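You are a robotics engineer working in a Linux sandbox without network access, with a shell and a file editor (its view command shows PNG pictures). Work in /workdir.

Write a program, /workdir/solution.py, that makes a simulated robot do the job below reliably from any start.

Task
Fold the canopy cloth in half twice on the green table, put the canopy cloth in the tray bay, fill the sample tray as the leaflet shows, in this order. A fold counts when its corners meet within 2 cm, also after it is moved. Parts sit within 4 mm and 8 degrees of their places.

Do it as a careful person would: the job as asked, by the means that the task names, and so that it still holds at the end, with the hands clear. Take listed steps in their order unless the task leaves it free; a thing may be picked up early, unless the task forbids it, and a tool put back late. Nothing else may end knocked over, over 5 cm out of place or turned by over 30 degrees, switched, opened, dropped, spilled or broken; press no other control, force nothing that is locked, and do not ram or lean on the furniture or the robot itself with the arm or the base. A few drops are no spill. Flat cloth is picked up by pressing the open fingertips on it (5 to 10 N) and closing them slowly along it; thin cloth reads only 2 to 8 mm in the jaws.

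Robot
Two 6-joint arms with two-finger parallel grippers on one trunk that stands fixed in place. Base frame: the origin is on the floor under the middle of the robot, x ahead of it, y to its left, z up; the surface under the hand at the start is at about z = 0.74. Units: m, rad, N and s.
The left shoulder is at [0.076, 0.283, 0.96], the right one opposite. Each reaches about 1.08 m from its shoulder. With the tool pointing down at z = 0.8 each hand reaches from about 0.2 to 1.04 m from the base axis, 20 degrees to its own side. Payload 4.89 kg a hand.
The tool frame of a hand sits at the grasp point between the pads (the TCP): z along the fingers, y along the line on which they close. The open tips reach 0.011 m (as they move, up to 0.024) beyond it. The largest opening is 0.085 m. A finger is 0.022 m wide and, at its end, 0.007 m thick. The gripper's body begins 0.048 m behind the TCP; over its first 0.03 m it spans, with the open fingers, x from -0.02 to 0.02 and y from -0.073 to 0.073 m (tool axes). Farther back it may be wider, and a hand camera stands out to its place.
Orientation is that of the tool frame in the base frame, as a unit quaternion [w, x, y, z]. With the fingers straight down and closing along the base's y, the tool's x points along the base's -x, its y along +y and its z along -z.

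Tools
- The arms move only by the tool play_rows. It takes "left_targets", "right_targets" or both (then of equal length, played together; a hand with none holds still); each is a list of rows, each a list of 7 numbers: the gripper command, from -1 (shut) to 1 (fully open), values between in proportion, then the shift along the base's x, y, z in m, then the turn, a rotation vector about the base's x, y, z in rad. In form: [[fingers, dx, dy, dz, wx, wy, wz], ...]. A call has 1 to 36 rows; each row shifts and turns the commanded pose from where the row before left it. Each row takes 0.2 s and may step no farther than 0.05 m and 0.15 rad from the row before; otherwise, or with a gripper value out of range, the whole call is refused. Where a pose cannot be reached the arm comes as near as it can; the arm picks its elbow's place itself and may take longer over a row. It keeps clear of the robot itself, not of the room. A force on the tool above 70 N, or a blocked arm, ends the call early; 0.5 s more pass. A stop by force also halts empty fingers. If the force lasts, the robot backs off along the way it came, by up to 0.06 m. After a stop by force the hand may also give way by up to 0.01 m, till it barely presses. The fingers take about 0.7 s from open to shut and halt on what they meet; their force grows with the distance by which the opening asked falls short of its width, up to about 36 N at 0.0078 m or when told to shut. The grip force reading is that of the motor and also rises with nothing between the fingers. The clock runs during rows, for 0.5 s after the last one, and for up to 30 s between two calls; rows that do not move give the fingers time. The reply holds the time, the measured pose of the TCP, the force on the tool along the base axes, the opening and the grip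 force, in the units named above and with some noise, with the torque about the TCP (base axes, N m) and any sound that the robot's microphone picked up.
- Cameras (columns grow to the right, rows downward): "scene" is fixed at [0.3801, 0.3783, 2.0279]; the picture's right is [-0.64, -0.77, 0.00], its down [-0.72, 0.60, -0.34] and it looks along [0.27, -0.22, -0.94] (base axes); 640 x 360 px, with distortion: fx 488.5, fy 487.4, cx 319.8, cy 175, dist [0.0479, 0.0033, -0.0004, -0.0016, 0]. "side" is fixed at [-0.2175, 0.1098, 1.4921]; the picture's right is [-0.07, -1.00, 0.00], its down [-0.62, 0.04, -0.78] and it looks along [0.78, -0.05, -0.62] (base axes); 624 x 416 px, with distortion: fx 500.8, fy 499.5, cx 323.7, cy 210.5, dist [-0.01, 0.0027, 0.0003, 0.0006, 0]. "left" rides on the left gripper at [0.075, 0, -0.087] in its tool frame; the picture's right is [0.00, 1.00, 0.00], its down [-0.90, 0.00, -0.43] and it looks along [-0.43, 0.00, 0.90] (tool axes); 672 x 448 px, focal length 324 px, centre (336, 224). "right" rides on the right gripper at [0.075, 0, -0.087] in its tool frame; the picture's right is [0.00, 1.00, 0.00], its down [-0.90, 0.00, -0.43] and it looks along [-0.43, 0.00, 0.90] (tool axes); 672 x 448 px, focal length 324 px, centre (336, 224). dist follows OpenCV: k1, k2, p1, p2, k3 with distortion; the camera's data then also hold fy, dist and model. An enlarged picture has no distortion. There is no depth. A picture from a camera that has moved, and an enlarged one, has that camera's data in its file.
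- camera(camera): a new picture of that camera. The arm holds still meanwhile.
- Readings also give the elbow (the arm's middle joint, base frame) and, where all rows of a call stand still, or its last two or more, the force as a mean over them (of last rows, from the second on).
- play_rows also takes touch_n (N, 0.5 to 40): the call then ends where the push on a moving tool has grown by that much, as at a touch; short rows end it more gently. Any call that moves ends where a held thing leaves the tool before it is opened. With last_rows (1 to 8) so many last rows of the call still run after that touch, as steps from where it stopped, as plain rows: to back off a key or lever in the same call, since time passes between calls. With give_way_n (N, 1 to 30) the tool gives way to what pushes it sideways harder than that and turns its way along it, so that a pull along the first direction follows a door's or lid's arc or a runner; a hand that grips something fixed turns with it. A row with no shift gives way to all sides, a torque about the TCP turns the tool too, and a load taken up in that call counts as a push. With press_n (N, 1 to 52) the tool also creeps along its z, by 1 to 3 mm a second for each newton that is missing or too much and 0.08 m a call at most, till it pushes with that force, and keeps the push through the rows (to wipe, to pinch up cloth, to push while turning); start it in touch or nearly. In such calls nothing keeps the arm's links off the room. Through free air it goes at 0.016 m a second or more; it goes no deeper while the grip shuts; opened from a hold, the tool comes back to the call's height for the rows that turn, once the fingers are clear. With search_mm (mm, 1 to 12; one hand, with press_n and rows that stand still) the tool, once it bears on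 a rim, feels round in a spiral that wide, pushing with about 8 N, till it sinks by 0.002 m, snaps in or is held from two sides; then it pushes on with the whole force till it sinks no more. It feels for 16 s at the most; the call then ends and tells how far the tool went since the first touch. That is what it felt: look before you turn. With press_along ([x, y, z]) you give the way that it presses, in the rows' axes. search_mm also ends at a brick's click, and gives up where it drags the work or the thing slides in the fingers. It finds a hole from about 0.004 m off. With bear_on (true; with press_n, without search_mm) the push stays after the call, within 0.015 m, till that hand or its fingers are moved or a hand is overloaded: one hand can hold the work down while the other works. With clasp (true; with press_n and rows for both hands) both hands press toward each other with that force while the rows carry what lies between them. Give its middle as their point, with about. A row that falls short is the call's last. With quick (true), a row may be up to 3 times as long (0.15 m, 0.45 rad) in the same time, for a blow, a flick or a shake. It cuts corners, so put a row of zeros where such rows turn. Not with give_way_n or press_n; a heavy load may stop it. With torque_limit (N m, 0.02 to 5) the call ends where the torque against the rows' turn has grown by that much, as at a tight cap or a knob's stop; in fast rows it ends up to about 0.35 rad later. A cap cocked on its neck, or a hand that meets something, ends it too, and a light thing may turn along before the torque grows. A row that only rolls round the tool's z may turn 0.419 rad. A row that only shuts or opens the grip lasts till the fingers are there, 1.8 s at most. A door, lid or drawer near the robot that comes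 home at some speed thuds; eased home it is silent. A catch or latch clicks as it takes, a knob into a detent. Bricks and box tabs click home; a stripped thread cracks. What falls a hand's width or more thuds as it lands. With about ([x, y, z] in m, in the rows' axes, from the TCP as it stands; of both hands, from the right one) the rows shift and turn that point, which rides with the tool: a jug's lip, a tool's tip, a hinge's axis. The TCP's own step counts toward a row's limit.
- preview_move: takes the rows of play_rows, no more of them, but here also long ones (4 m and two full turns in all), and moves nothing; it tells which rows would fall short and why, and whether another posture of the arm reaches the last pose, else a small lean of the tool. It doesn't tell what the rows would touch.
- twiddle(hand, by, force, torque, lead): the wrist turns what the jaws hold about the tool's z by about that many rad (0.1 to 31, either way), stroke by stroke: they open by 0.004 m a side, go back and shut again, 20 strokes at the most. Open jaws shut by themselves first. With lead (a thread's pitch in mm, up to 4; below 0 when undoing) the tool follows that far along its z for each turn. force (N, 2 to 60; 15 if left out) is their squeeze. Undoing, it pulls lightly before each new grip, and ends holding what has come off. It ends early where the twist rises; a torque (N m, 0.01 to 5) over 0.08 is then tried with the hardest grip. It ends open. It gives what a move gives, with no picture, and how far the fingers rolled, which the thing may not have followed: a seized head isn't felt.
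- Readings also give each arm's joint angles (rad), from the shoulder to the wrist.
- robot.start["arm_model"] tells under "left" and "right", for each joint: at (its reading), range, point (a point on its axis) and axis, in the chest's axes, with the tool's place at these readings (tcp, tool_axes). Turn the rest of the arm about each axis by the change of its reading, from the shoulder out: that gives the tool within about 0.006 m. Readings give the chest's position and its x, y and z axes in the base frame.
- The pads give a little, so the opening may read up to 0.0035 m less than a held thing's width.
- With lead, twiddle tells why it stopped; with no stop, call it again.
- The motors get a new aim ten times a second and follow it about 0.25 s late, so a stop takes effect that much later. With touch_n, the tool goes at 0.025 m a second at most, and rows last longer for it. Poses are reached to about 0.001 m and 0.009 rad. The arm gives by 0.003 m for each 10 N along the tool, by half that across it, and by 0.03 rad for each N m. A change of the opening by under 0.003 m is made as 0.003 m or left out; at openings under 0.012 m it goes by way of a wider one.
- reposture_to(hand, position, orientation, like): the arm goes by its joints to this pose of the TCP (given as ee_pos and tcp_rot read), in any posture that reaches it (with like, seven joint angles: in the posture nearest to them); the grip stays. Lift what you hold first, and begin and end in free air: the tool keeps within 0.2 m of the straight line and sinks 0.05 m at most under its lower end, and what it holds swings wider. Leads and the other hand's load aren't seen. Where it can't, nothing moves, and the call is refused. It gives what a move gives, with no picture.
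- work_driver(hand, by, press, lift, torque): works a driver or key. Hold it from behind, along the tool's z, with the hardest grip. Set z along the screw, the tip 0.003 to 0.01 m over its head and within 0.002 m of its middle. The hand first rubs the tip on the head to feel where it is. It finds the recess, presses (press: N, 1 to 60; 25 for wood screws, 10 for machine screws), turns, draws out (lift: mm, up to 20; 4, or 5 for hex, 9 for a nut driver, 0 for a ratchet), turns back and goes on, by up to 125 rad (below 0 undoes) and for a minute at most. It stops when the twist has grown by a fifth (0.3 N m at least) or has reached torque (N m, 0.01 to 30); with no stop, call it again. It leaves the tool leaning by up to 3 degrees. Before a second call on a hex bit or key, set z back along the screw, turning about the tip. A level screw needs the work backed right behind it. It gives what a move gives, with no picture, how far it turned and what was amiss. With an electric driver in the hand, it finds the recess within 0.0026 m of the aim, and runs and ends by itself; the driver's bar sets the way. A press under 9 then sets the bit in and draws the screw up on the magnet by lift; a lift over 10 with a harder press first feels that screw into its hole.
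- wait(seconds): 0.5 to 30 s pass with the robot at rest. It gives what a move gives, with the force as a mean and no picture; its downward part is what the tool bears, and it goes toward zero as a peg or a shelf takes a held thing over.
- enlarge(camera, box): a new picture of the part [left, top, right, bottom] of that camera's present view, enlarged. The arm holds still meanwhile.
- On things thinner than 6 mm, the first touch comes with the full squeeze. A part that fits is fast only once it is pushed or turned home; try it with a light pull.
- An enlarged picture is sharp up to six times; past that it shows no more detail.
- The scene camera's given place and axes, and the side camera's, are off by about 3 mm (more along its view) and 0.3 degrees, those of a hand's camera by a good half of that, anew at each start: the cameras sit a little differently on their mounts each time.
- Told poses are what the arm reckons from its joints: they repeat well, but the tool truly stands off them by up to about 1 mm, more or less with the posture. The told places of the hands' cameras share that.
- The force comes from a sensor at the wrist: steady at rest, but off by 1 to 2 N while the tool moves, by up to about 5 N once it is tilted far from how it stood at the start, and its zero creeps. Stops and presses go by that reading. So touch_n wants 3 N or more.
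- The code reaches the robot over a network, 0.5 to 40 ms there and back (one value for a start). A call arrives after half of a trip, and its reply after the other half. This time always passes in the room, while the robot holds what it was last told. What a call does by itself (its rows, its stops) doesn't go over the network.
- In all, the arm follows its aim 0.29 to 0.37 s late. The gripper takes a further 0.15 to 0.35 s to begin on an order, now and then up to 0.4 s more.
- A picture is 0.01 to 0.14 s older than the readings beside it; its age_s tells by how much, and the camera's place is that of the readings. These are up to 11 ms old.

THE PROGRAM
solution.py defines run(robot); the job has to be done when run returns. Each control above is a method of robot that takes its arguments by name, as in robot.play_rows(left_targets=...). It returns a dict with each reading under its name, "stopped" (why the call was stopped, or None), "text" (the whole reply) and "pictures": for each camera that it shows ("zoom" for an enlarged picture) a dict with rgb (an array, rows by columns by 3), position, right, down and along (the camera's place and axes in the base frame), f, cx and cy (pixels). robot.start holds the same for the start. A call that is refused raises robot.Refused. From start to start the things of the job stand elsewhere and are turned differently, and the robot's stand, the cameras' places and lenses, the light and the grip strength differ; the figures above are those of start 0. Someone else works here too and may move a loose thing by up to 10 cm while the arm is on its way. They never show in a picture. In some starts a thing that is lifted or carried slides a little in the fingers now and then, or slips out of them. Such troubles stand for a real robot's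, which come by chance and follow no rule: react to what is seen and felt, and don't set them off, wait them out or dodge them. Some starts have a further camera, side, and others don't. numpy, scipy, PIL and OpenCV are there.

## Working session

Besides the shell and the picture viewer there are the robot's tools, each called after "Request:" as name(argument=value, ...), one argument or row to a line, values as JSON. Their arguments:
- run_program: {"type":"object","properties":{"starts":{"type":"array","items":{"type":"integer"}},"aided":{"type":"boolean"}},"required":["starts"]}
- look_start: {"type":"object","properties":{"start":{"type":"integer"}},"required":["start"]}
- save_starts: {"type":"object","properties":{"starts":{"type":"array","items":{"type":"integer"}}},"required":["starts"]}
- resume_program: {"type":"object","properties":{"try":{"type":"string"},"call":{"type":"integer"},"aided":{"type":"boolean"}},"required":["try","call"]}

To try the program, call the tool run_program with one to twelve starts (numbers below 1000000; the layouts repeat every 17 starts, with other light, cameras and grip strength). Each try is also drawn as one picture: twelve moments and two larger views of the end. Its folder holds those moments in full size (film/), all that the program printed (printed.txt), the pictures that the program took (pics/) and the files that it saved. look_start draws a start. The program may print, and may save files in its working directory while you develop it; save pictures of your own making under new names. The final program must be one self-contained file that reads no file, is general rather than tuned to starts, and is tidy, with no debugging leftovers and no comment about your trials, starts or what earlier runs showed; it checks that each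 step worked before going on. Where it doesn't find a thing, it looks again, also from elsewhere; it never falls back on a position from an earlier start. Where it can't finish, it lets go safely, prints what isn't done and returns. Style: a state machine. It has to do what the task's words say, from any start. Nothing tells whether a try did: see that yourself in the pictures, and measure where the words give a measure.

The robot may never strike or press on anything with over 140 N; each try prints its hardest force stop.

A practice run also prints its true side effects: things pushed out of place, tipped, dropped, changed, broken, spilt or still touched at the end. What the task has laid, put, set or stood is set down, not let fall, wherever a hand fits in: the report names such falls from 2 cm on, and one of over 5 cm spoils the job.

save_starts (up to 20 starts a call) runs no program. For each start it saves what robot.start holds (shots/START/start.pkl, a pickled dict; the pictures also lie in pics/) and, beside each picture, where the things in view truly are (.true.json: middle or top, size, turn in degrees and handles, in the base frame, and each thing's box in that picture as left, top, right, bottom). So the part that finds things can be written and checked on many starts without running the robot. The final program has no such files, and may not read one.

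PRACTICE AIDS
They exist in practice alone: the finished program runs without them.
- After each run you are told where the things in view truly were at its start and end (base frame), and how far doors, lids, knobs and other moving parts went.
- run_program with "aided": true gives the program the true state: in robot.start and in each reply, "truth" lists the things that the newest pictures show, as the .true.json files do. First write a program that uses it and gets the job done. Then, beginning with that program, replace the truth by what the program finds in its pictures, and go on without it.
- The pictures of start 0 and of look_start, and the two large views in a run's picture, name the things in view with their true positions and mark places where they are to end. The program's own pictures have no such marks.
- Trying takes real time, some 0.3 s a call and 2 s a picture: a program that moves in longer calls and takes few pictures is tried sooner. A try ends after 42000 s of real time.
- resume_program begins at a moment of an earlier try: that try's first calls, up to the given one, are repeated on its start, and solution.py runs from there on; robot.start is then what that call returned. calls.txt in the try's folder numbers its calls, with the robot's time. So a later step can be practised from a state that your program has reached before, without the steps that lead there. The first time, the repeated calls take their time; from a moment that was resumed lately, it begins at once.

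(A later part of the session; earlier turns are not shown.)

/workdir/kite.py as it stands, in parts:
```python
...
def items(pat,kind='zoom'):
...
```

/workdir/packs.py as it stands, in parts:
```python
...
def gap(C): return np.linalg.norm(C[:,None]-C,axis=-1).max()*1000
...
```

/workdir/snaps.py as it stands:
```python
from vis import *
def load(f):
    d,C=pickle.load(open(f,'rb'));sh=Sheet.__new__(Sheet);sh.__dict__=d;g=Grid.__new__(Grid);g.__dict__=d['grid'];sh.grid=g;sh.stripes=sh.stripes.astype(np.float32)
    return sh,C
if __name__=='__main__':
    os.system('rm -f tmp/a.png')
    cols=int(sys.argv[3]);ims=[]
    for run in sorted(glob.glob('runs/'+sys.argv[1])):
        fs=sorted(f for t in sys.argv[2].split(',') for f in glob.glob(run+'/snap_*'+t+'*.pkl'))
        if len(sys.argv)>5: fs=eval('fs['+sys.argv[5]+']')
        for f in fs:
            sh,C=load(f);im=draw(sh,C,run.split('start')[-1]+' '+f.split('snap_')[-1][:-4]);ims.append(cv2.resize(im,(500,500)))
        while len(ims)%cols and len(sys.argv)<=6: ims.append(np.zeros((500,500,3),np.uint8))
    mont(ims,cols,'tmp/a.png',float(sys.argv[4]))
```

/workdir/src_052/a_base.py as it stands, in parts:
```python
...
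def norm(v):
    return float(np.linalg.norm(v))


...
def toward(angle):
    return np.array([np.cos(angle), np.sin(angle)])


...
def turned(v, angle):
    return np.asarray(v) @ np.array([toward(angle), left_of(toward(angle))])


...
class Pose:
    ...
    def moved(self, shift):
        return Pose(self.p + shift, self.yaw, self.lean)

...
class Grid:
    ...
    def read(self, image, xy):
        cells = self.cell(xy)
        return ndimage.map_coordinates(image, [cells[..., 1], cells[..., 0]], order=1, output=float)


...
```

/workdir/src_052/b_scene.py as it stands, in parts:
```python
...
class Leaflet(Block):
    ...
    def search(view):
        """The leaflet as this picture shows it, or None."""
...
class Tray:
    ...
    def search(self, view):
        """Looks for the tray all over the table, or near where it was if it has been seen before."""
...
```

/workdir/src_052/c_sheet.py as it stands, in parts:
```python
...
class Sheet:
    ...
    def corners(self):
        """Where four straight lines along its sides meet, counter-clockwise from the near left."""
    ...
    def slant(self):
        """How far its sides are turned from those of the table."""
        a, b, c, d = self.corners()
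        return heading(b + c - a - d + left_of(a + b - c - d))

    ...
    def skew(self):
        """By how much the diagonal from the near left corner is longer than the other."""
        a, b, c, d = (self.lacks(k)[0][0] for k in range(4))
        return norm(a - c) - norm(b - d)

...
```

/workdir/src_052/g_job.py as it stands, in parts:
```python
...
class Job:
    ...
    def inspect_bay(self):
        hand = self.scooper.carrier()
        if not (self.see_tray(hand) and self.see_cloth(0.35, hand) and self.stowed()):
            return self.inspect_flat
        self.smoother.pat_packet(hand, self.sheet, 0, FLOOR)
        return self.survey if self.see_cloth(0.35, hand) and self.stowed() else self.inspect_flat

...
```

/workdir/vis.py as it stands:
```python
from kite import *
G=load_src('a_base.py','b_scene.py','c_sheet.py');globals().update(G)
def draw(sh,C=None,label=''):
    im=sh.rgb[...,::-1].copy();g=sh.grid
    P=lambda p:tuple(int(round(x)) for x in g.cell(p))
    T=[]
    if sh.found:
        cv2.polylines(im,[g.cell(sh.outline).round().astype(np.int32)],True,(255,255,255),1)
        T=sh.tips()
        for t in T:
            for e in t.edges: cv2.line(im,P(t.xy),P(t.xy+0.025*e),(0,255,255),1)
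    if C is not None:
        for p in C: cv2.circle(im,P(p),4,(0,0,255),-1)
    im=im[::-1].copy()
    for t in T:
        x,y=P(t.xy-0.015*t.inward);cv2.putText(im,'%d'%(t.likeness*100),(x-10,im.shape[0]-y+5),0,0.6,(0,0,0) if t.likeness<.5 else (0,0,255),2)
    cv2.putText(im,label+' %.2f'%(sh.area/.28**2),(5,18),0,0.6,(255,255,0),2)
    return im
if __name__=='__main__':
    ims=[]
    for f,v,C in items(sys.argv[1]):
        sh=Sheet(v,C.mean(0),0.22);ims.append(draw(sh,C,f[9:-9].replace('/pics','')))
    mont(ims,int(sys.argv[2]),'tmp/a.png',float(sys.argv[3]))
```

View /workdir/tmp/a.png

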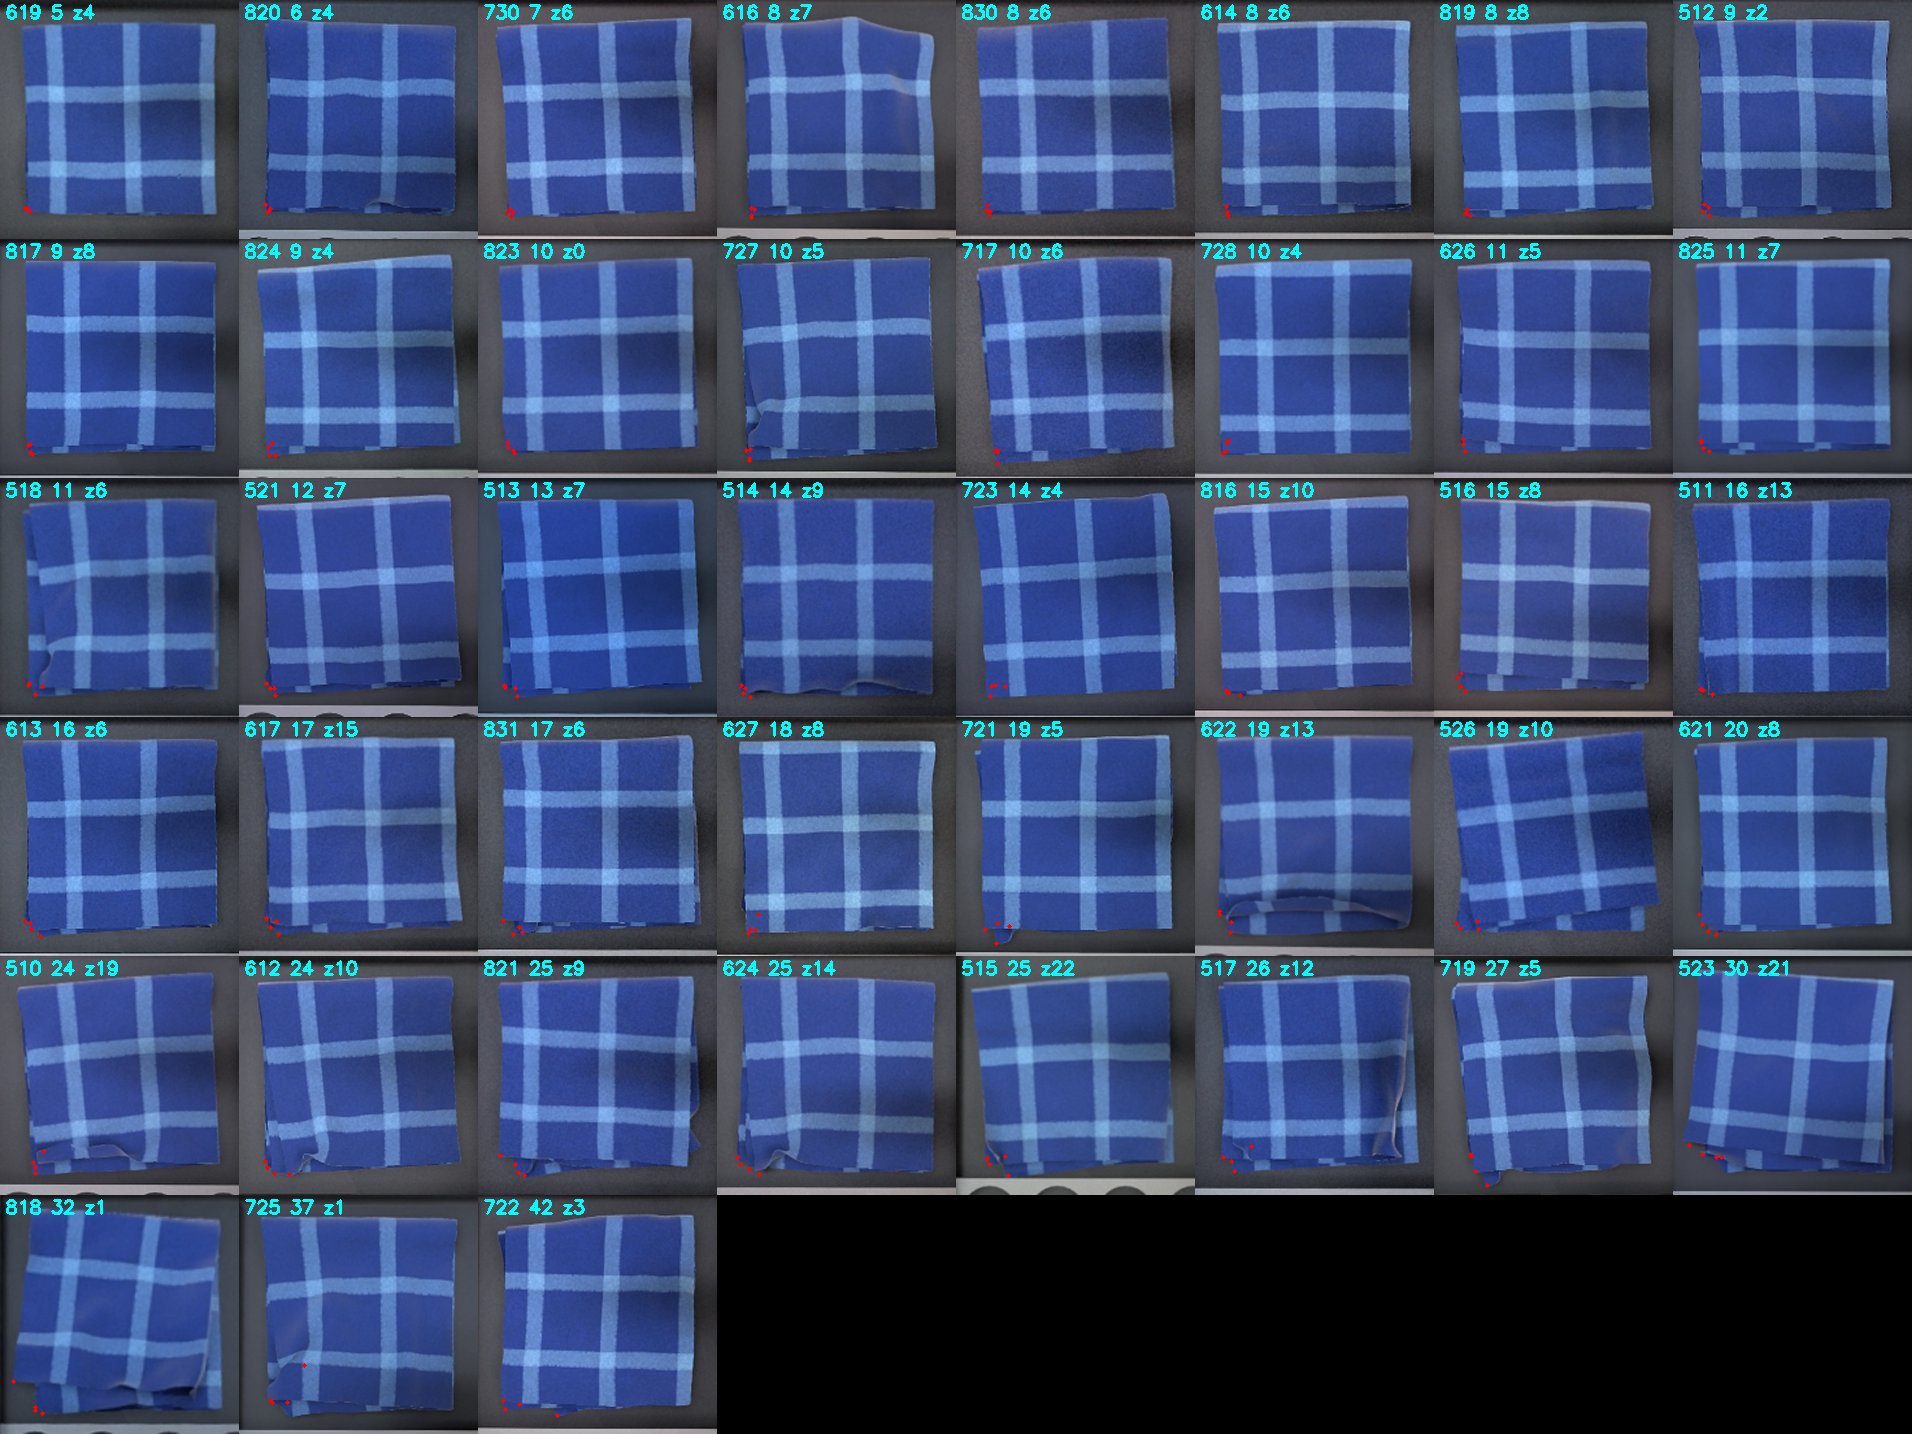

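```bash
cd /workdir && cat > notch.py <<'E'
from packs import *
def notch(sh,k,R=0.05):
    c=sh.corners();s=sh.slant()+k*np.pi/2
    p=turned(sh.outline-c[k],-s);p=p[np.linalg.norm(p,axis=1)<R]
    q=p-p.min(0)
    # spread of the extreme points over a fan of directions
    E=np.array([p[(p@toward(a)).argmin()] for a in np.radians([12,30,45,60,78])])
    return np.linalg.norm(q,axis=1).min()*1000,q.sum(1).min()*1000,np.linalg.norm(E[:,None]-E,axis=-1).max()*1000
if __name__=='__main__':
  rows=[]
  for run in sorted(r for t in sys.argv[1].split(',') for r in glob.glob('runs/%s_*'%t)):
    B=sorted(glob.glob(run+'/snap_*inspect_bay.pkl'));P=sorted(glob.glob(run+'/snap_*_packet.pkl'))
    if not B: continue
    o=[]
    for f,k in ((P[-1],2),(B[0],0),(B[-1],0)):
        sh,C=load(f);o.append((gap(C),np.ptp(C[:,2])*1000,*notch(sh,k)))
    rows.append((o[-1][0],run[5:],o))
  for g,r,o in sorted(rows): print(r,' | '.join('%3d z%2d: %4.1f %4.1f %4.1f'%x for x in o))
E
python notch.py 042,043,047,052
```

```text
043_start619  10 z10:  4.0  5.4  2.8 |   9 z 9:  3.9  5.5  7.5 |   5 z 4:  3.1  4.4  5.7
052_start820  11 z 4:  4.2  5.8  8.7 |   6 z 4:  2.2  3.1  7.5 |   6 z 4:  2.4  3.3  6.6
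047_start730  16 z13:  5.5  7.1 14.4 |  14 z13:  8.3  9.3 13.4 |   7 z 6:  3.7  5.3  6.8
043_start616   9 z 7:  2.9  4.0  2.8 |   8 z 8:  1.5  2.1  4.1 |   8 z 7:  1.9  2.6  1.4
052_start830   8 z 6:  2.2  3.1  2.8 |   8 z 5:  6.2  8.3 11.2 |   8 z 6:  5.6  7.2  5.9
043_start614  10 z 6:  6.0  8.4  5.8 |   9 z 7:  5.4  7.6 12.2 |   8 z 6:  4.9  6.8 13.5
052_start819   9 z 9:  2.8  4.0  6.6 |   8 z 8:  3.3  4.6  7.6 |   8 z 8:  4.3  6.1 11.8
042_start512  10 z 3:  7.0  9.9 11.5 |   9 z 3:  6.5  8.4  7.8 |   9 z 2:  6.0  7.8  7.8
052_start817  10 z 7:  3.9  4.8 10.8 |  11 z10:  3.4  4.2  7.7 |   9 z 8:  2.7  3.6 10.1
052_start824   6 z 2:  2.8  3.9  7.4 |   9 z 5:  2.0  2.9  3.2 |   9 z 4:  2.3  3.1  4.2
052_start823   6 z 1:  5.0  7.1  7.4 |  11 z 3:  7.5 10.1 12.8 |  10 z 0:  5.7  7.9 12.2
047_start727   8 z 6:  3.1  4.2  3.8 |  10 z 4:  2.2  3.0  2.5 |  10 z 5:  2.1  2.9  2.8
047_start717  14 z12:  5.5  7.6  9.7 |  11 z 8:  3.4  4.7  2.1 |  10 z 6:  3.1  4.4  2.6
047_start728   7 z 6:  3.2  4.5  3.8 |  11 z 3:  2.1  3.0  5.7 |  10 z 4:  2.2  3.0  2.8
043_start626  11 z 5:  4.0  5.6  3.8 |  12 z 5:  3.7  5.1  3.7 |  11 z 5:  3.6  4.8  5.0
052_start825  11 z 8:  3.2  4.5  4.7 |  12 z 9:  5.9  7.8 16.3 |  11 z 7:  5.4  7.0 12.0
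042_start518  19 z12:  4.7  5.6  3.7 |  16 z11:  4.9  6.5 10.3 |  11 z 6:  4.5  5.8  9.3
042_start521  12 z10:  4.1  5.3 12.3 |  12 z11:  5.0  7.0 11.1 |  12 z 7:  6.3  8.4 13.2
042_start513  16 z 8:  8.0  9.5 16.5 |  14 z11:  8.0  9.7 15.7 |  13 z 7:  8.1  9.6 15.3
042_start514  21 z16:  8.0  8.7 15.2 |  13 z10:  2.7  3.7  7.5 |  14 z 9:  2.4  3.4  8.2
047_start723  12 z11:  2.2  2.9  2.8 |  14 z 8:  2.4  3.2  3.8 |  14 z 4:  2.1  3.0  3.3
052_start816  13 z10:  1.6  2.2  1.9 |  19 z16:  6.1  7.7 18.7 |  15 z10:  4.2  5.4 15.3
042_start516  23 z19:  4.6  6.2  7.7 |  17 z11:  4.8  6.2  8.5 |  15 z 8:  4.8  6.5  8.2
042_start511  19 z14:  7.6  9.1 12.3 |  16 z14:  3.7  4.7 11.7 |  16 z13:  4.7  5.7 11.4
043_start613  15 z 9:  3.6  4.5 13.2 |  16 z 8:  6.8  8.4 16.2 |  16 z 6:  7.6 10.3 17.8
043_start617  25 z24:  8.9 12.0 23.0 |  19 z18:  7.6 10.1 18.0 |  17 z15:  8.3 10.2 18.7
052_start831  16 z 6:  8.4  9.8 17.6 |  17 z 7: 10.1 11.2 18.0 |  17 z 6:  9.0 10.0 16.3
043_start627  18 z 8:  4.0  5.7  1.9 |  17 z13:  3.1  4.3  2.8 |  18 z 8:  3.4  4.4  2.9
047_start721  23 z12: 10.5 11.7 19.4 |  19 z 6:  9.2 10.3 18.0 |  19 z 5: 10.3 11.7 18.5
043_start622  27 z25:  8.3  9.0 23.4 |  23 z21: 10.4 14.6 19.4 |  19 z13:  8.2 11.2 22.9
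042_start526  23 z17:  5.5  6.8 17.6 |  20 z15:  5.2  6.2  6.4 |  19 z10:  5.2  7.0  9.2
043_start621  22 z13:  9.7 11.0 20.0 |  22 z12: 11.1 13.3 21.4 |  20 z 8:  7.7  9.5 17.7
042_start510  35 z31:  2.4  3.4  3.8 |  28 z26:  2.1  2.9  1.9 |  24 z19:  2.6  3.5  2.5
043_start612  24 z14:  7.4  9.9 23.7 |  22 z16:  4.3  5.5 12.4 |  24 z10:  6.0  7.4 12.4
052_start821  19 z 9: 11.7 12.7 19.8 |  26 z12: 13.9 17.7 29.8 |  25 z 9: 13.7 16.7 26.8
043_start624  29 z19: 11.7 12.4 28.5 |  29 z23:  8.4 10.8 13.0 |  25 z14:  7.2  9.6 21.2
042_start515  36 z30: 16.8 17.9 28.7 |  37 z29: 14.3 16.8 25.7 |  25 z22: 11.9 14.9 23.3
042_start517  35 z23:  6.5  8.1 13.8 |  34 z22:  9.7 11.5 19.9 |  26 z12:  8.4 10.1 17.0
047_start719  22 z20:  7.0  8.0 17.4 |  27 z12:  8.7 10.0 15.9 |  27 z 5: 11.1 12.4 15.6
042_start523  31 z31:  6.9  8.7 11.8 |  32 z32: 12.4 14.3 22.4 |  30 z21: 22.0 24.9 41.4
052_start818   8 z 3:  5.6  7.8 13.0 |   5 z 3:  4.1  5.5 10.0 |  32 z 1: 21.0 24.4 36.3
047_start725  10 z 5:  9.3 12.4 18.6 |  35 z 7: 10.2 13.9 16.1 |  37 z 1: 11.6 14.3 22.9
047_start722  36 z 5:  5.2  7.3  2.8 |  43 z 4:  8.4 11.8 11.6 |  42 z 3:  6.9  9.4  9.4
047_start720  30 z26:  4.8  6.7  3.8 |  89 z18: 24.2 31.7 69.9 |  92 z14:  7.5 10.4  5.9
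047_start714  12 z12:  4.7  6.3 11.4 | 120 z20:  8.5 10.9 15.4 | 112 z49: 36.0 43.8 83.6
```

```bash
cd /workdir && ls runs/052_start818 | grep -v "view_\|snap_"; cat > moved.py <<'E'
import glob,pickle,numpy as np,re
for d in sorted(glob.glob('runs/0[2-5]*_start*')):
    fs=sorted(glob.glob(d+'/view_*.pkl'),key=lambda f:int(re.search(r'view_(\d+)',f)[1]))
    if len(fs)<20: continue
    first={};last={}
    for f in fs[:12]+fs[-3:]:
        try: T=pickle.load(open(f,'rb'))[1]
        except Exception: continue
        for k,t in T.items():
            if 'centre' in t: first.setdefault(k,np.array(t['centre']));last[k]=np.array(t['centre'])
    o=[(k,((last[k]-first[k])*1000).round()) for k in first if k!='canopy cloth' and np.linalg.norm(last[k]-first[k])>.004 and (k in('sample tray','leaflet') or last[k][0]>.34)]
    if o: print(d[5:],o)
E
python moved.py | cut -c1-250; nproc; free -g | head -2; df -h . | tail -1
```

```text
calls.txt
end.txt
film
film.png
notes.txt
pics
printed.txt
solution.py
021_start17 [('red sample handle', array([-0.,  6.,  0.])), ('black sample handle', array([2., 8., 0.])), ('blue sample handle', array([4., 8., 0.])), ('yellow sample handle', array([2., 7., 0.])), ('black sample runner', array([6., 7., 0.])), ('whit
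021_start18 [('red sample handle', array([12., -6.,  0.])), ('black sample handle', array([ 9., -7.,  0.])), ('blue sample handle', array([10., -5.,  0.])), ('yellow sample handle', array([10., -7.,  0.])), ('black sample runner', array([ 5., -5.,  0
021_start19 [('red sample handle', array([11., -1.,  0.])), ('black sample handle', array([12., -2.,  0.])), ('blue sample handle', array([11., -2.,  0.])), ('yellow sample handle', array([10., -2.,  0.])), ('black sample runner', array([11., -2.,  0
021_start22 [('red sample handle', array([ 9., -5.,  0.])), ('black sample handle', array([10., -6.,  0.])), ('blue sample handle', array([ 8., -5.,  0.])), ('yellow sample handle', array([11., -4.,  0.])), ('black sample runner', array([ 9., -4.,  0
021_start23 [('red sample handle', array([ 4., -2.,  0.])), ('black sample handle', array([ 5., -2.,  0.])), ('blue sample handle', array([ 5., -2.,  0.])), ('yellow sample handle', array([ 4., -2.,  0.])), ('black sample runner', array([ 4., -2.,  0
021_start28 [('red sample handle', array([ 8., -3.,  0.])), ('black sample handle', array([ 8., -3.,  0.])), ('blue sample handle', array([ 9., -3.,  0.])), ('yellow sample handle', array([ 7., -3.,  0.])), ('black sample runner', array([ 7., -2.,  0
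022_start0 [('red sample handle', array([-9.,  1.,  0.])), ('black sample handle', array([-8.,  1.,  0.])), ('blue sample handle', array([-8.,  1.,  0.])), ('yellow sample handle', array([-8.,  1.,  0.])), ('black sample runner', array([-8.,  1.,  0.
022_start1 [('red sample handle', array([4., 4., 0.])), ('black sample handle', array([6., 4., 0.])), ('blue sample handle', array([5., 3., 0.])), ('yellow sample handle', array([5., 4., 0.])), ('black sample runner', array([8., 3., 0.])), ('white sa
022_start10 [('red sample handle', array([12., -5.,  0.])), ('black sample handle', array([14., -6.,  0.])), ('blue sample handle', array([14., -4.,  0.])), ('yellow sample handle', array([15., -4.,  0.])), ('black sample runner', array([11., -4.,  0
022_start14 [('red sample handle', array([-6., -6.,  0.])), ('black sample handle', array([-9., -6.,  0.])), ('blue sample handle', array([-10.,  -5.,   0.])), ('yellow sample handle', array([-7., -4.,  0.])), ('black sample runner', array([-11.,  -7
022_start16 [('blue sample handle', array([ 4.,  2., -0.])), ('yellow sample handle', array([ 4.,  2., -0.])), ('black sample runner', array([ 4.,  2., -0.])), ('white sample runner', array([ 5.,  2., -0.])), ('brown sample knob', array([ 5.,  2., -0
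022_start2 [('red sample handle', array([8., 4., 0.])), ('black sample handle', array([7., 4., 0.])), ('blue sample handle', array([8., 5., 0.])), ('yellow sample handle', array([10.,  5.,  0.])), ('black sample runner', array([9., 4., 0.])), ('white
022_start3 [('red sample handle', array([8., 7., 0.])), ('black sample handle', array([7., 5., 0.])), ('blue sample handle', array([5., 7., 0.])), ('yellow sample handle', array([6., 7., 0.])), ('black sample runner', array([3., 5., 0.])), ('white sa
022_start5 [('red sample handle', array([-4.,  3.,  0.])), ('black sample handle', array([-4.,  3.,  0.])), ('blue sample handle', array([-3.,  3.,  0.])), ('yellow sample handle', array([-5.,  2.,  0.])), ('black sample runner', array([-4.,  2.,  0.
022_start6 [('red sample handle', array([12., -1.,  0.])), ('black sample handle', array([12., -2.,  0.])), ('blue sample handle', array([13., -2.,  0.])), ('yellow sample handle', array([12., -2.,  0.])), ('black sample runner', array([12., -2.,  0.
022_start7 [('red sample handle', array([ 0., -6.,  0.])), ('black sample handle', array([ 1., -5.,  0.])), ('blue sample handle', array([ 2., -6.,  0.])), ('yellow sample handle', array([ 3., -6.,  0.])), ('black sample runner', array([ 1., -7.,  0.
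022_start8 [('red sample handle', array([10., -8.,  0.])), ('black sample handle', array([ 6., -8.,  0.])), ('blue sample handle', array([ 4., -7.,  0.])), ('yellow sample handle', array([ 6., -6.,  0.])), ('black sample runner', array([ 5., -6.,  0.
029_start0 [('gold sample ferrule', array([-9.,  1.,  0.])), ('silver sample finial', array([-8.,  1.,  0.])), ('teal sample finial', array([-8.,  1.,  0.])), ('sample tray', array([-7., -0.,  0.]))]
029_start10 [('yellow sample handle', array([ 38., -98., -20.])), ('black sample runner', array([11., -4.,  0.])), ('white sample runner', array([10., -4.,  0.])), ('brown sample knob', array([10., -6.,  0.])), ('pink sample knob', array([13., -5.,  
029_start3 [('sample tray', array([5., 2., 0.]))]
029_start5 [('red sample handle', array([ 132., -212.,    0.])), ('black sample handle', array([-4.,  3.,  0.])), ('yellow sample handle', array([-5.,  2.,  0.])), ('black sample runner', array([-3.,  2.,  0.])), ('brown sample ferrule', array([-4., 
029_start6 [('sample tray', array([6., 1., 0.]))]
030_start102 [('red sample handle', array([ 6., -5.,  0.])), ('blue sample handle', array([ 9., -7.,  0.])), ('yellow sample handle', array([ 4., -5.,  0.])), ('white sample runner', array([ -4., -33.,   0.])), ('brown sample knob', array([ 2., -6., 
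030_start103 [('black sample handle', array([-3., -4.,  0.])), ('blue sample handle', array([ 65.,  15., -20.])), ('yellow sample handle', array([-2., -4.,  0.])), ('black sample runner', array([-5., -3.,  0.])), ('white sample runner', array([-4., -
030_start104 [('red sample handle', array([-7., -2.,  0.])), ('black sample handle', array([-6., -2.,  0.])), ('yellow sample handle', array([-8., -2.,  0.])), ('black sample runner', array([-7., -2.,  0.])), ('pink sample knob', array([-5., -1.,  0.
030_start109 [('red sample handle', array([9., 3., 0.])), ('black sample handle', array([8., 2., 0.])), ('yellow sample handle', array([7., 3., 0.])), ('black sample runner', array([8., 3., 0.])), ('white sample runner', array([ -42.,  117., -748.]))
030_start112 [('black sample handle', array([ 4., -3.,  0.])), ('blue sample handle', array([ 4., -2.,  0.])), ('yellow sample handle', array([ 5., -2.,  0.])), ('brown sample ferrule', array([ 4., -2.,  0.]))]
030_start114 [('black sample handle', array([ 6., -0.,  0.])), ('blue sample handle', array([ 6., -0.,  0.])), ('yellow sample handle', array([ 6., -0.,  0.])), ('black sample runner', array([ 6., -0.,  0.])), ('brown sample knob', array([ 6., -0.,  
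030_start56 [('white sample runner', array([5., 4., 0.])), ('brown sample knob', array([5., 3., 0.])), ('pink sample knob', array([4., 4., 0.])), ('gold sample ferrule', array([3., 3., 0.])), ('silver sample finial', array([4., 3., 0.])), ('teal samp
030_start62 [('sample tray', array([ 7., -3.,  0.]))]
030_start74 [('sample tray', array([17., -2.,  0.]))]
031_start205 [('sample tray', array([-4., -6.,  0.]))]
031_start206 [('sample tray', array([ 8., -1., -0.]))]
031_start207 [('sample tray', array([ 8.,  1., -0.]))]
031_start208 [('sample tray', array([14., -0.,  0.]))]
031_start209 [('sample tray', array([-6.,  1.,  0.]))]
031_start210 [('sample tray', array([-2., -4.,  0.]))]
031_start215 [('sample tray', array([ -2., -12.,   0.]))]
031_start217 [('red sample handle', array([-10.,  -0.,   0.])), ('black sample handle', array([-4., -1.,  0.])), ('blue sample handle', array([-10.,  -0.,   0.])), ('yellow sample handle', array([-10.,  -0.,   0.])), ('black sample runner', array([-1
031_start219 [('sample tray', array([-8.,  3.,  0.]))]
037_start309 [('red sample handle', array([11.,  6., -0.])), ('black sample handle', array([11.,  5., -0.])), ('blue sample handle', array([ 9.,  6., -0.])), ('yellow sample handle', array([10.,  6., -0.])), ('black sample runner', array([ 7.,  4., -
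037_start312 [('yellow sample handle', array([-3., -3.,  0.])), ('white sample runner', array([-4., -2.,  0.])), ('brown sample knob', array([-4., -2.,  0.])), ('brown sample ferrule', array([-4., -3.,  0.])), ('gold sample ferrule', array([-3., -3.,
037_start313 [('red sample handle', array([-8., -7.,  0.])), ('black sample handle', array([-8., -6.,  0.])), ('blue sample handle', array([-6., -6.,  0.])), ('yellow sample handle', array([-5., -6.,  0.])), ('black sample runner', array([-8., -8.,  
037_start314 [('red sample handle', array([10.,  2.,  0.])), ('black sample handle', array([11.,  2.,  0.])), ('blue sample handle', array([11.,  2.,  0.])), ('yellow sample handle', array([11.,  1.,  0.])), ('black sample runner', array([11.,  1.,  
037_start315 [('black sample handle', array([ 3., -3.,  0.])), ('yellow sample handle', array([ 2., -4.,  0.])), ('silver sample finial', array([ 1., -4.,  0.])), ('sample tray', array([ 9., -3.,  0.]))]
037_start316 [('red sample handle', array([-0., -7., -0.])), ('black sample handle', array([ 2., -8., -0.])), ('blue sample handle', array([ 2., -6., -0.])), ('yellow sample handle', array([ 4., -6., -0.])), ('black sample runner', array([-2., -6., -
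037_start317 [('red sample handle', array([8., 3., 0.])), ('black sample handle', array([8., 3., 0.])), ('blue sample handle', array([7., 3., 0.])), ('yellow sample handle', array([9., 3., 0.])), ('black sample runner', array([9., 2., 0.])), ('white 
037_start318 [('red sample handle', array([11., -6.,  0.])), ('black sample handle', array([13., -4.,  0.])), ('blue sample handle', array([15., -4.,  0.])), ('yellow sample handle', array([13., -5.,  0.])), ('black sample runner', array([11., -5.,  
037_start319 [('red sample handle', array([-4., -1.,  0.])), ('black sample handle', array([-5., -2.,  0.])), ('blue sample handle', array([-5., -1.,  0.])), ('yellow sample handle', array([-5., -2.,  0.])), ('black sample runner', array([-5., -2.,  
037_start320 [('red sample handle', array([5., 8., 0.])), ('black sample handle', array([10.,  8.,  0.])), ('blue sample handle', array([10.,  6.,  0.])), ('yellow sample handle', array([6., 6., 0.])), ('black sample runner', array([12.,  9.,  0.])),
037_start322 [('red sample handle', array([ 5., -8.,  0.])), ('black sample handle', array([ 5., -7.,  0.])), ('blue sample handle', array([ 1., -7.,  0.])), ('yellow sample handle', array([-1., -7.,  0.])), ('black sample runner', array([-1., -9.,  
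039_start409 [('red sample handle', array([-4.,  3.,  0.])), ('yellow sample handle', array([-3.,  3.,  0.]))]
039_start410 [('yellow sample handle', array([-4., -3.,  0.])), ('black sample runner', array([-3., -2.,  0.])), ('white sample runner', array([-4., -2.,  0.])), ('brown sample knob', array([-4., -2.,  0.])), ('pink sample knob', array([-4., -2.,  0.
039_start412 [('red sample handle', array([ 5., -5.,  0.])), ('blue sample handle', array([ 3., -5.,  0.])), ('yellow sample handle', array([ 5., -5.,  0.])), ('black sample runner', array([ 6., -4.,  0.])), ('white sample runner', array([ 4., -5.,  
039_start414 [('red sample handle', array([ 3., -3.,  0.])), ('black sample handle', array([ 4., -3.,  0.])), ('blue sample handle', array([ 5., -3.,  0.])), ('yellow sample handle', array([ 3., -4.,  0.])), ('black sample runner', array([ 4., -3.,  
039_start417 [('red sample handle', array([-4.,  4.,  0.])), ('black sample handle', array([-6.,  4.,  0.])), ('blue sample handle', array([-3.,  5.,  0.])), ('yellow sample handle', array([-5.,  5.,  0.])), ('black sample runner', array([-2.,  4.,  
039_start420 [('red sample handle', array([-10.,  -1.,  -0.])), ('black sample handle', array([-10.,  -0.,  -0.])), ('blue sample handle', array([-10.,  -0.,  -0.])), ('yellow sample handle', array([-10.,  -0.,  -0.])), ('black sample runner', array(
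039_start422 [('red sample handle', array([-5.,  9.,  0.])), ('black sample handle', array([-1.,  8.,  0.])), ('blue sample handle', array([0., 7., 0.])), ('yellow sample handle', array([-4.,  6.,  0.])), ('black sample runner', array([ 2., 10.,  0.]
039_start423 [('red sample handle', array([-7., -9.,  0.])), ('black sample handle', array([-5., -7.,  0.])), ('blue sample handle', array([-10.,  -7.,   0.])), ('yellow sample handle', array([-3., -7.,  0.])), ('black sample runner', array([-11.,  -
039_start424 [('red sample handle', array([-3.,  4.,  0.])), ('brown sample knob', array([0., 4., 0.])), ('teal sample finial', array([-1.,  4.,  0.]))]
042_start510 [('red sample handle', array([7., 1., 0.])), ('black sample handle', array([7., 1., 0.])), ('blue sample handle', array([8., 1., 0.])), ('yellow sample handle', array([7., 1., 0.])), ('black sample runner', array([8., 1., 0.])), ('white 
042_start511 [('red sample handle', array([-6.,  3.,  0.])), ('black sample handle', array([-5.,  3.,  0.])), ('blue sample handle', array([-5.,  2.,  0.])), ('yellow sample handle', array([-5.,  3.,  0.])), ('white sample runner', array([-4.,  3.,  
042_start512 [('sample tray', array([ 4., -1.,  0.]))]
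042_start513 [('red sample handle', array([5., 2., 0.])), ('black sample handle', array([5., 2., 0.])), ('blue sample handle', array([5., 2., 0.])), ('yellow sample handle', array([5., 2., 0.])), ('black sample runner', array([4., 2., 0.])), ('white 
042_start514 [('sample tray', array([ 8., -0.,  0.]))]
042_start515 [('red sample handle', array([3., 5., 0.])), ('black sample handle', array([2., 6., 0.])), ('blue sample handle', array([5., 6., 0.])), ('yellow sample handle', array([1., 4., 0.])), ('black sample runner', array([3., 4., 0.])), ('white 
042_start516 [('red sample handle', array([ 7., -1.,  0.])), ('black sample handle', array([ 8., -2.,  0.])), ('blue sample handle', array([ 8., -2.,  0.])), ('yellow sample handle', array([ 7., -2.,  0.])), ('black sample runner', array([ 7., -2.,  
042_start517 [('red sample handle', array([-1., -6.,  0.])), ('black sample handle', array([-1., -5.,  0.])), ('blue sample handle', array([-0., -6.,  0.])), ('yellow sample handle', array([ 1., -5.,  0.])), ('black sample runner', array([-1., -7.,  
042_start518 [('red sample handle', array([10., -8.,  0.])), ('black sample handle', array([ 7., -7.,  0.])), ('blue sample handle', array([ 5., -7.,  0.])), ('yellow sample handle', array([ 7., -5.,  0.])), ('black sample runner', array([ 6., -5.,  
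042_start521 [('red sample handle', array([-9., -2.,  0.])), ('black sample handle', array([-9., -3.,  0.])), ('blue sample handle', array([-8., -2.,  0.])), ('yellow sample handle', array([-9., -2.,  0.])), ('black sample runner', array([-10.,  -2.,
042_start523 [('red sample handle', array([6., 0., 0.])), ('black sample handle', array([6., 1., 0.])), ('blue sample handle', array([6., 0., 0.])), ('yellow sample handle', array([6., 0., 0.])), ('black sample runner', array([6., 1., 0.])), ('white 
042_start526 [('red sample handle', array([3., 6., 0.])), ('black sample handle', array([3., 5., 0.])), ('blue sample handle', array([6., 5., 0.])), ('yellow sample handle', array([7., 5., 0.])), ('black sample runner', array([7., 6., 0.])), ('white 
043_start612 [('black sample handle', array([2., 4., 0.])), ('blue sample handle', array([3., 4., 0.])), ('black sample runner', array([4., 4., 0.])), ('white sample runner', array([3., 3., 0.])), ('brown sample knob', array([4., 5., 0.])), ('brown s
043_start613 [('red sample handle', array([-1.,  7.,  0.])), ('black sample handle', array([2., 8., 0.])), ('blue sample handle', array([1., 5., 0.])), ('yellow sample handle', array([1., 8., 0.])), ('black sample runner', array([6., 5., 0.])), ('whi
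043_start614 [('red sample handle', array([ 4., -1.,  0.])), ('black sample handle', array([ 5., -1.,  0.])), ('blue sample handle', array([ 4., -1.,  0.])), ('black sample runner', array([ 4., -1.,  0.])), ('pink sample knob', array([ 4., -1.,  0.])
043_start615 [('red sample handle', array([ 7., -8.,  0.])), ('black sample handle', array([ 7., -6.,  0.])), ('blue sample handle', array([10., -8.,  0.])), ('yellow sample handle', array([ 9., -8.,  0.])), ('black sample runner', array([12., -6.,  
043_start616 [('yellow sample handle', array([ 3., -2.,  0.])), ('brown sample ferrule', array([ 4., -2.,  0.]))]
043_start617 [('blue sample handle', array([3., 3., 0.])), ('white sample runner', array([5., 3., 0.])), ('brown sample knob', array([5., 2., 0.])), ('pink sample knob', array([4., 3., 0.])), ('silver sample finial', array([4., 2., 0.])), ('teal samp
043_start619 [('red sample handle', array([-1.,  5.,  0.])), ('black sample handle', array([-1.,  4.,  0.])), ('blue sample handle', array([-2.,  5.,  0.])), ('yellow sample handle', array([-3.,  4.,  0.])), ('black sample runner', array([-1.,  6.,  
043_start621 [('red sample handle', array([12.,  5.,  0.])), ('black sample handle', array([10.,  5.,  0.])), ('blue sample handle', array([14.,  6.,  0.])), ('yellow sample handle', array([11.,  6.,  0.])), ('black sample runner', array([15.,  5.,  
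043_start622 [('red sample handle', array([ 5., -4.,  0.])), ('black sample handle', array([ 6., -4.,  0.])), ('blue sample handle', array([ 6., -3.,  0.])), ('yellow sample handle', array([ 7., -3.,  0.])), ('black sample runner', array([ 4., -3.,  
043_start624 [('red sample handle', array([4., 0., 0.])), ('black sample handle', array([4., 0., 0.])), ('blue sample handle', array([4., 0., 0.])), ('yellow sample handle', array([4., 0., 0.])), ('black sample runner', array([4., 0., 0.])), ('white 
043_start626 [('red sample handle', array([3., 5., 0.])), ('black sample handle', array([6., 4., 0.])), ('blue sample handle', array([6., 4., 0.])), ('yellow sample handle', array([4., 3., 0.])), ('black sample runner', array([7., 5., 0.])), ('white 
043_start627 [('red sample handle', array([ 0., -7.,  0.])), ('black sample handle', array([ 2., -5.,  0.])), ('blue sample handle', array([-2., -5.,  0.])), ('yellow sample handle', array([ 3., -5.,  0.])), ('black sample runner', array([-3., -6.,  
047_start714 [('red sample handle', array([-7., -4.,  0.])), ('black sample handle', array([-8., -5.,  0.])), ('blue sample handle', array([-10.,  -5.,   0.])), ('yellow sample handle', array([-8., -4.,  0.])), ('black sample runner', array([-11.,  -
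047_start715 [('red sample handle', array([ 7., -6.,  0.])), ('black sample handle', array([ 4., -7.,  0.])), ('blue sample handle', array([ 5., -5.,  0.])), ('yellow sample handle', array([ 5., -7.,  0.])), ('black sample runner', array([ 0., -5.,  
047_start717 [('red sample handle', array([5., 3., 0.])), ('black sample handle', array([5., 3., 0.])), ('blue sample handle', array([4., 3., 0.])), ('yellow sample handle', array([5., 3., 0.])), ('black sample runner', array([3., 2., 0.])), ('white 
047_start719 [('red sample handle', array([-6.,  2.,  0.])), ('black sample handle', array([-6.,  3.,  0.])), ('blue sample handle', array([-5.,  2.,  0.])), ('yellow sample handle', array([-7.,  2.,  0.])), ('black sample runner', array([-6.,  2.,  
047_start720 [('red sample handle', array([ 3., -3.,  0.])), ('black sample handle', array([ 4., -3.,  0.])), ('blue sample handle', array([ 5., -3.,  0.])), ('yellow sample handle', array([ 3., -4.,  0.])), ('black sample runner', array([ 4., -3.,  
047_start721 [('red sample handle', array([-10.,  -7.,   0.])), ('black sample handle', array([-10.,  -6.,   0.])), ('blue sample handle', array([-9., -6.,  0.])), ('yellow sample handle', array([-8., -6.,  0.])), ('black sample runner', array([-10.,
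047_start722 [('red sample handle', array([-4.,  3.,  0.])), ('pink sample knob', array([-3.,  2.,  0.])), ('leaflet', array([-4.,  1.,  0.]))]
047_start723 [('red sample handle', array([-6.,  7.,  0.])), ('black sample handle', array([-9.,  7.,  0.])), ('blue sample handle', array([-4.,  8.,  0.])), ('yellow sample handle', array([-8.,  9.,  0.])), ('black sample runner', array([-2.,  7.,  
047_start725 [('red sample handle', array([ 6., -3.,  0.])), ('black sample handle', array([ 6., -3.,  0.])), ('blue sample handle', array([ 7., -3.,  0.])), ('yellow sample handle', array([ 5., -3.,  0.])), ('black sample runner', array([ 5., -2.,  
047_start727 [('red sample handle', array([11., -2.,  0.])), ('black sample handle', array([ 9., -3.,  0.])), ('blue sample handle', array([ 9., -2.,  0.])), ('yellow sample handle', array([10., -2.,  0.])), ('black sample runner', array([10., -3.,  
047_start728 [('red sample handle', array([4., 5., 0.])), ('black sample handle', array([7., 5., 0.])), ('blue sample handle', array([7., 4., 0.])), ('yellow sample handle', array([4., 4., 0.])), ('black sample runner', array([8., 6., 0.])), ('white 
047_start730 [('red sample handle', array([ 9., -5.,  0.])), ('black sample handle', array([ 9., -4.,  0.])), ('blue sample handle', array([ 7., -5.,  0.])), ('yellow sample handle', array([ 5., -5.,  0.])), ('black sample runner', array([ 6., -6.,  
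052_start816 [('red sample handle', array([11.,  2.,  0.])), ('black sample handle', array([11.,  2.,  0.])), ('blue sample handle', array([12.,  2.,  0.])), ('yellow sample handle', array([11.,  2.,  0.])), ('black sample runner', array([13.,  2.,  
052_start817 [('red sample handle', array([ 6., -8.,  0.])), ('black sample handle', array([ 2., -9.,  0.])), ('blue sample handle', array([ 3., -6.,  0.])), ('yellow sample handle', array([ 4., -9.,  0.])), ('black sample runner', array([-2., -6.,  
052_start818 [('red sample handle', array([ 7., -0., -0.])), ('black sample handle', array([ 7., -0., -0.])), ('blue sample handle', array([ 7., -0., -0.])), ('yellow sample handle', array([ 7., -0., -0.])), ('black sample runner', array([ 7., -0., -
052_start819 [('red sample handle', array([-0., -7.,  0.])), ('black sample handle', array([ 0., -6.,  0.])), ('blue sample handle', array([ 3., -7.,  0.])), ('yellow sample handle', array([ 2., -7.,  0.])), ('black sample runner', array([ 4., -5.,  
052_start820 [('red sample handle', array([ 4., -4., -0.])), ('blue sample handle', array([ 4., -5., -0.])), ('yellow sample handle', array([ 5., -5., -0.])), ('black sample runner', array([ 6., -3., -0.])), ('white sample runner', array([ 4., -4., -
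052_start821 [('red sample handle', array([-3., -7.,  0.])), ('black sample handle', array([-2., -8.,  0.])), ('blue sample handle', array([-5., -8.,  0.])), ('yellow sample handle', array([ 0., -6.,  0.])), ('black sample runner', array([-3., -6.,  
052_start822 [('red sample handle', array([ 7., -3.,  0.])), ('black sample handle', array([ 8., -3.,  0.])), ('blue sample handle', array([ 9., -4.,  0.])), ('yellow sample handle', array([ 7., -4.,  0.])), ('black sample runner', array([ 7., -4.,  
052_start823 [('red sample handle', array([-3.,  3.,  0.])), ('black sample handle', array([-3.,  3.,  0.])), ('blue sample handle', array([-4.,  3.,  0.])), ('yellow sample handle', array([-4.,  3.,  0.])), ('black sample runner', array([-3.,  4.,  
052_start824 [('red sample handle', array([ 3., -8.,  0.])), ('black sample handle', array([-1., -8.,  0.])), ('blue sample handle', array([-2., -7.,  0.])), ('yellow sample handle', array([-1., -6.,  0.])), ('black sample runner', array([-2., -6.,  
052_start825 [('red sample handle', array([ 5., -7.,  0.])), ('black sample handle', array([ 9., -7.,  0.])), ('blue sample handle', array([ 3., -8.,  0.])), ('yellow sample handle', array([ 7., -9.,  0.])), ('black sample runner', array([ 2., -7.,  
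052_start830 [('red sample handle', array([-5.,  1.,  0.])), ('black sample handle', array([-5.,  1.,  0.])), ('blue sample handle', array([-5.,  1.,  0.])), ('yellow sample handle', array([-5.,  1.,  0.])), ('black sample runner', array([-5.,  1.,  
052_start831 [('red sample handle', array([-8.,  3.,  0.])), ('black sample handle', array([-8.,  3.,  0.])), ('blue sample handle', array([-7.,  3.,  0.])), ('yellow sample handle', array([-9.,  3.,  0.])), ('black sample runner', array([-6.,  3.,  
2
               total        used        free      shared  buff/cache   available
Mem:               3           0           2           0           1           3
/dev/vda        252G   14G   68G  17% /
```

```bash
cd /workdir
cat > sh2.py <<'E'
from snaps import *
import re,ast
def order(C): return np.argsort(np.arctan2(*(C-C.mean(0))[:,1::-1].T))
def tsk(C):
    C=C[order(C),:2];return (norm(C[0]-C[2])-norm(C[1]-C[3]))*1000
R=[]
for run in sorted(r for t in ('043','047','052') for r in glob.glob('runs/%s_*'%t)):
    fs=sorted(glob.glob(run+'/snap_*.pkl'),key=lambda f:int(f.split('snap_')[1].split('_')[0]))
    N=open(run+'/notes.txt').read();le=re.findall(r'CENTRE .*? lean \[(.*?)\]',N)
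    for i,f in enumerate(fs):
        if 'inspect_strip' not in f: continue
        j=i-1;first=None
        while 'spread' not in fs[j]:
            if 'square_up' in fs[j]: first=j-1
            j-=1
        sh,C=load(fs[i-1]);S=load(f)[1][order(C)]*1000
        if S[0,1]>-250: continue
        s0=load(fs[first])[0].skew()*1000 if first else 0
        R.append((sh.skew()*1000,s0,float(norm(np.array(le[-1].split(),float))>.1),1,tsk(C),(S[3]-S[0])[0],(S[2]-S[1])[0]))
R=np.array(R);y=R[:,5:7].mean(1)
for cols in ([0,1,2,3],[4,1,2,3],[0,1,3],[1,3],[3]):
    c=np.linalg.lstsq(R[:,cols],y,rcond=None)[0];print(cols,c.round(2),'resid %.1f'%(y-R[:,cols]@c).std())
print(len(R),'skew err mean %.1f sd %.1f'%((R[:,0]-R[:,4]).mean(),(R[:,0]-R[:,4]).std()))
E
python sh2.py
```

```text
Traceback (most recent call last):
  File "/workdir/sh2.py", line 18, in <module>
    s0=load(fs[first])[0].skew()*1000 if first else 0
       ~~~~~~~~~~~~~~~~~~~~~~~^^
  File "c_sheet.py", line 158, in skew
  File "c_sheet.py", line 158, in <genexpr>
  File "c_sheet.py", line 143, in lacks
  File "c_sheet.py", line 130, in _shortfalls
  File "c_sheet.py", line 118, in _beyond_stripe
  File "a_base.py", line 217, in read
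RuntimeError: input and output rank must be > 0
```

```bash
cd /workdir && sed -i 's/sh.stripes=sh.stripes.astype(np.float32)$/sh.stripes=sh.stripes.astype(np.float32);sh.depth=cv2.distanceTransform(sh.mask.astype(np.uint8),cv2.DIST_L2,5)*g.step/' snaps.py && python sh2.py
```

```text
[0, 1, 2, 3] [ 0.44  0.26  2.44 -1.01] resid 3.7
[4, 1, 2, 3] [ 0.57  0.22  3.08 -0.97] resid 3.3
[0, 1, 3] [0.39 0.33 0.64] resid 3.8
[1, 3] [0.38 0.54] resid 4.0
[3] [0.67] resid 6.1
32 skew err mean 0.8 sd 3.3
```

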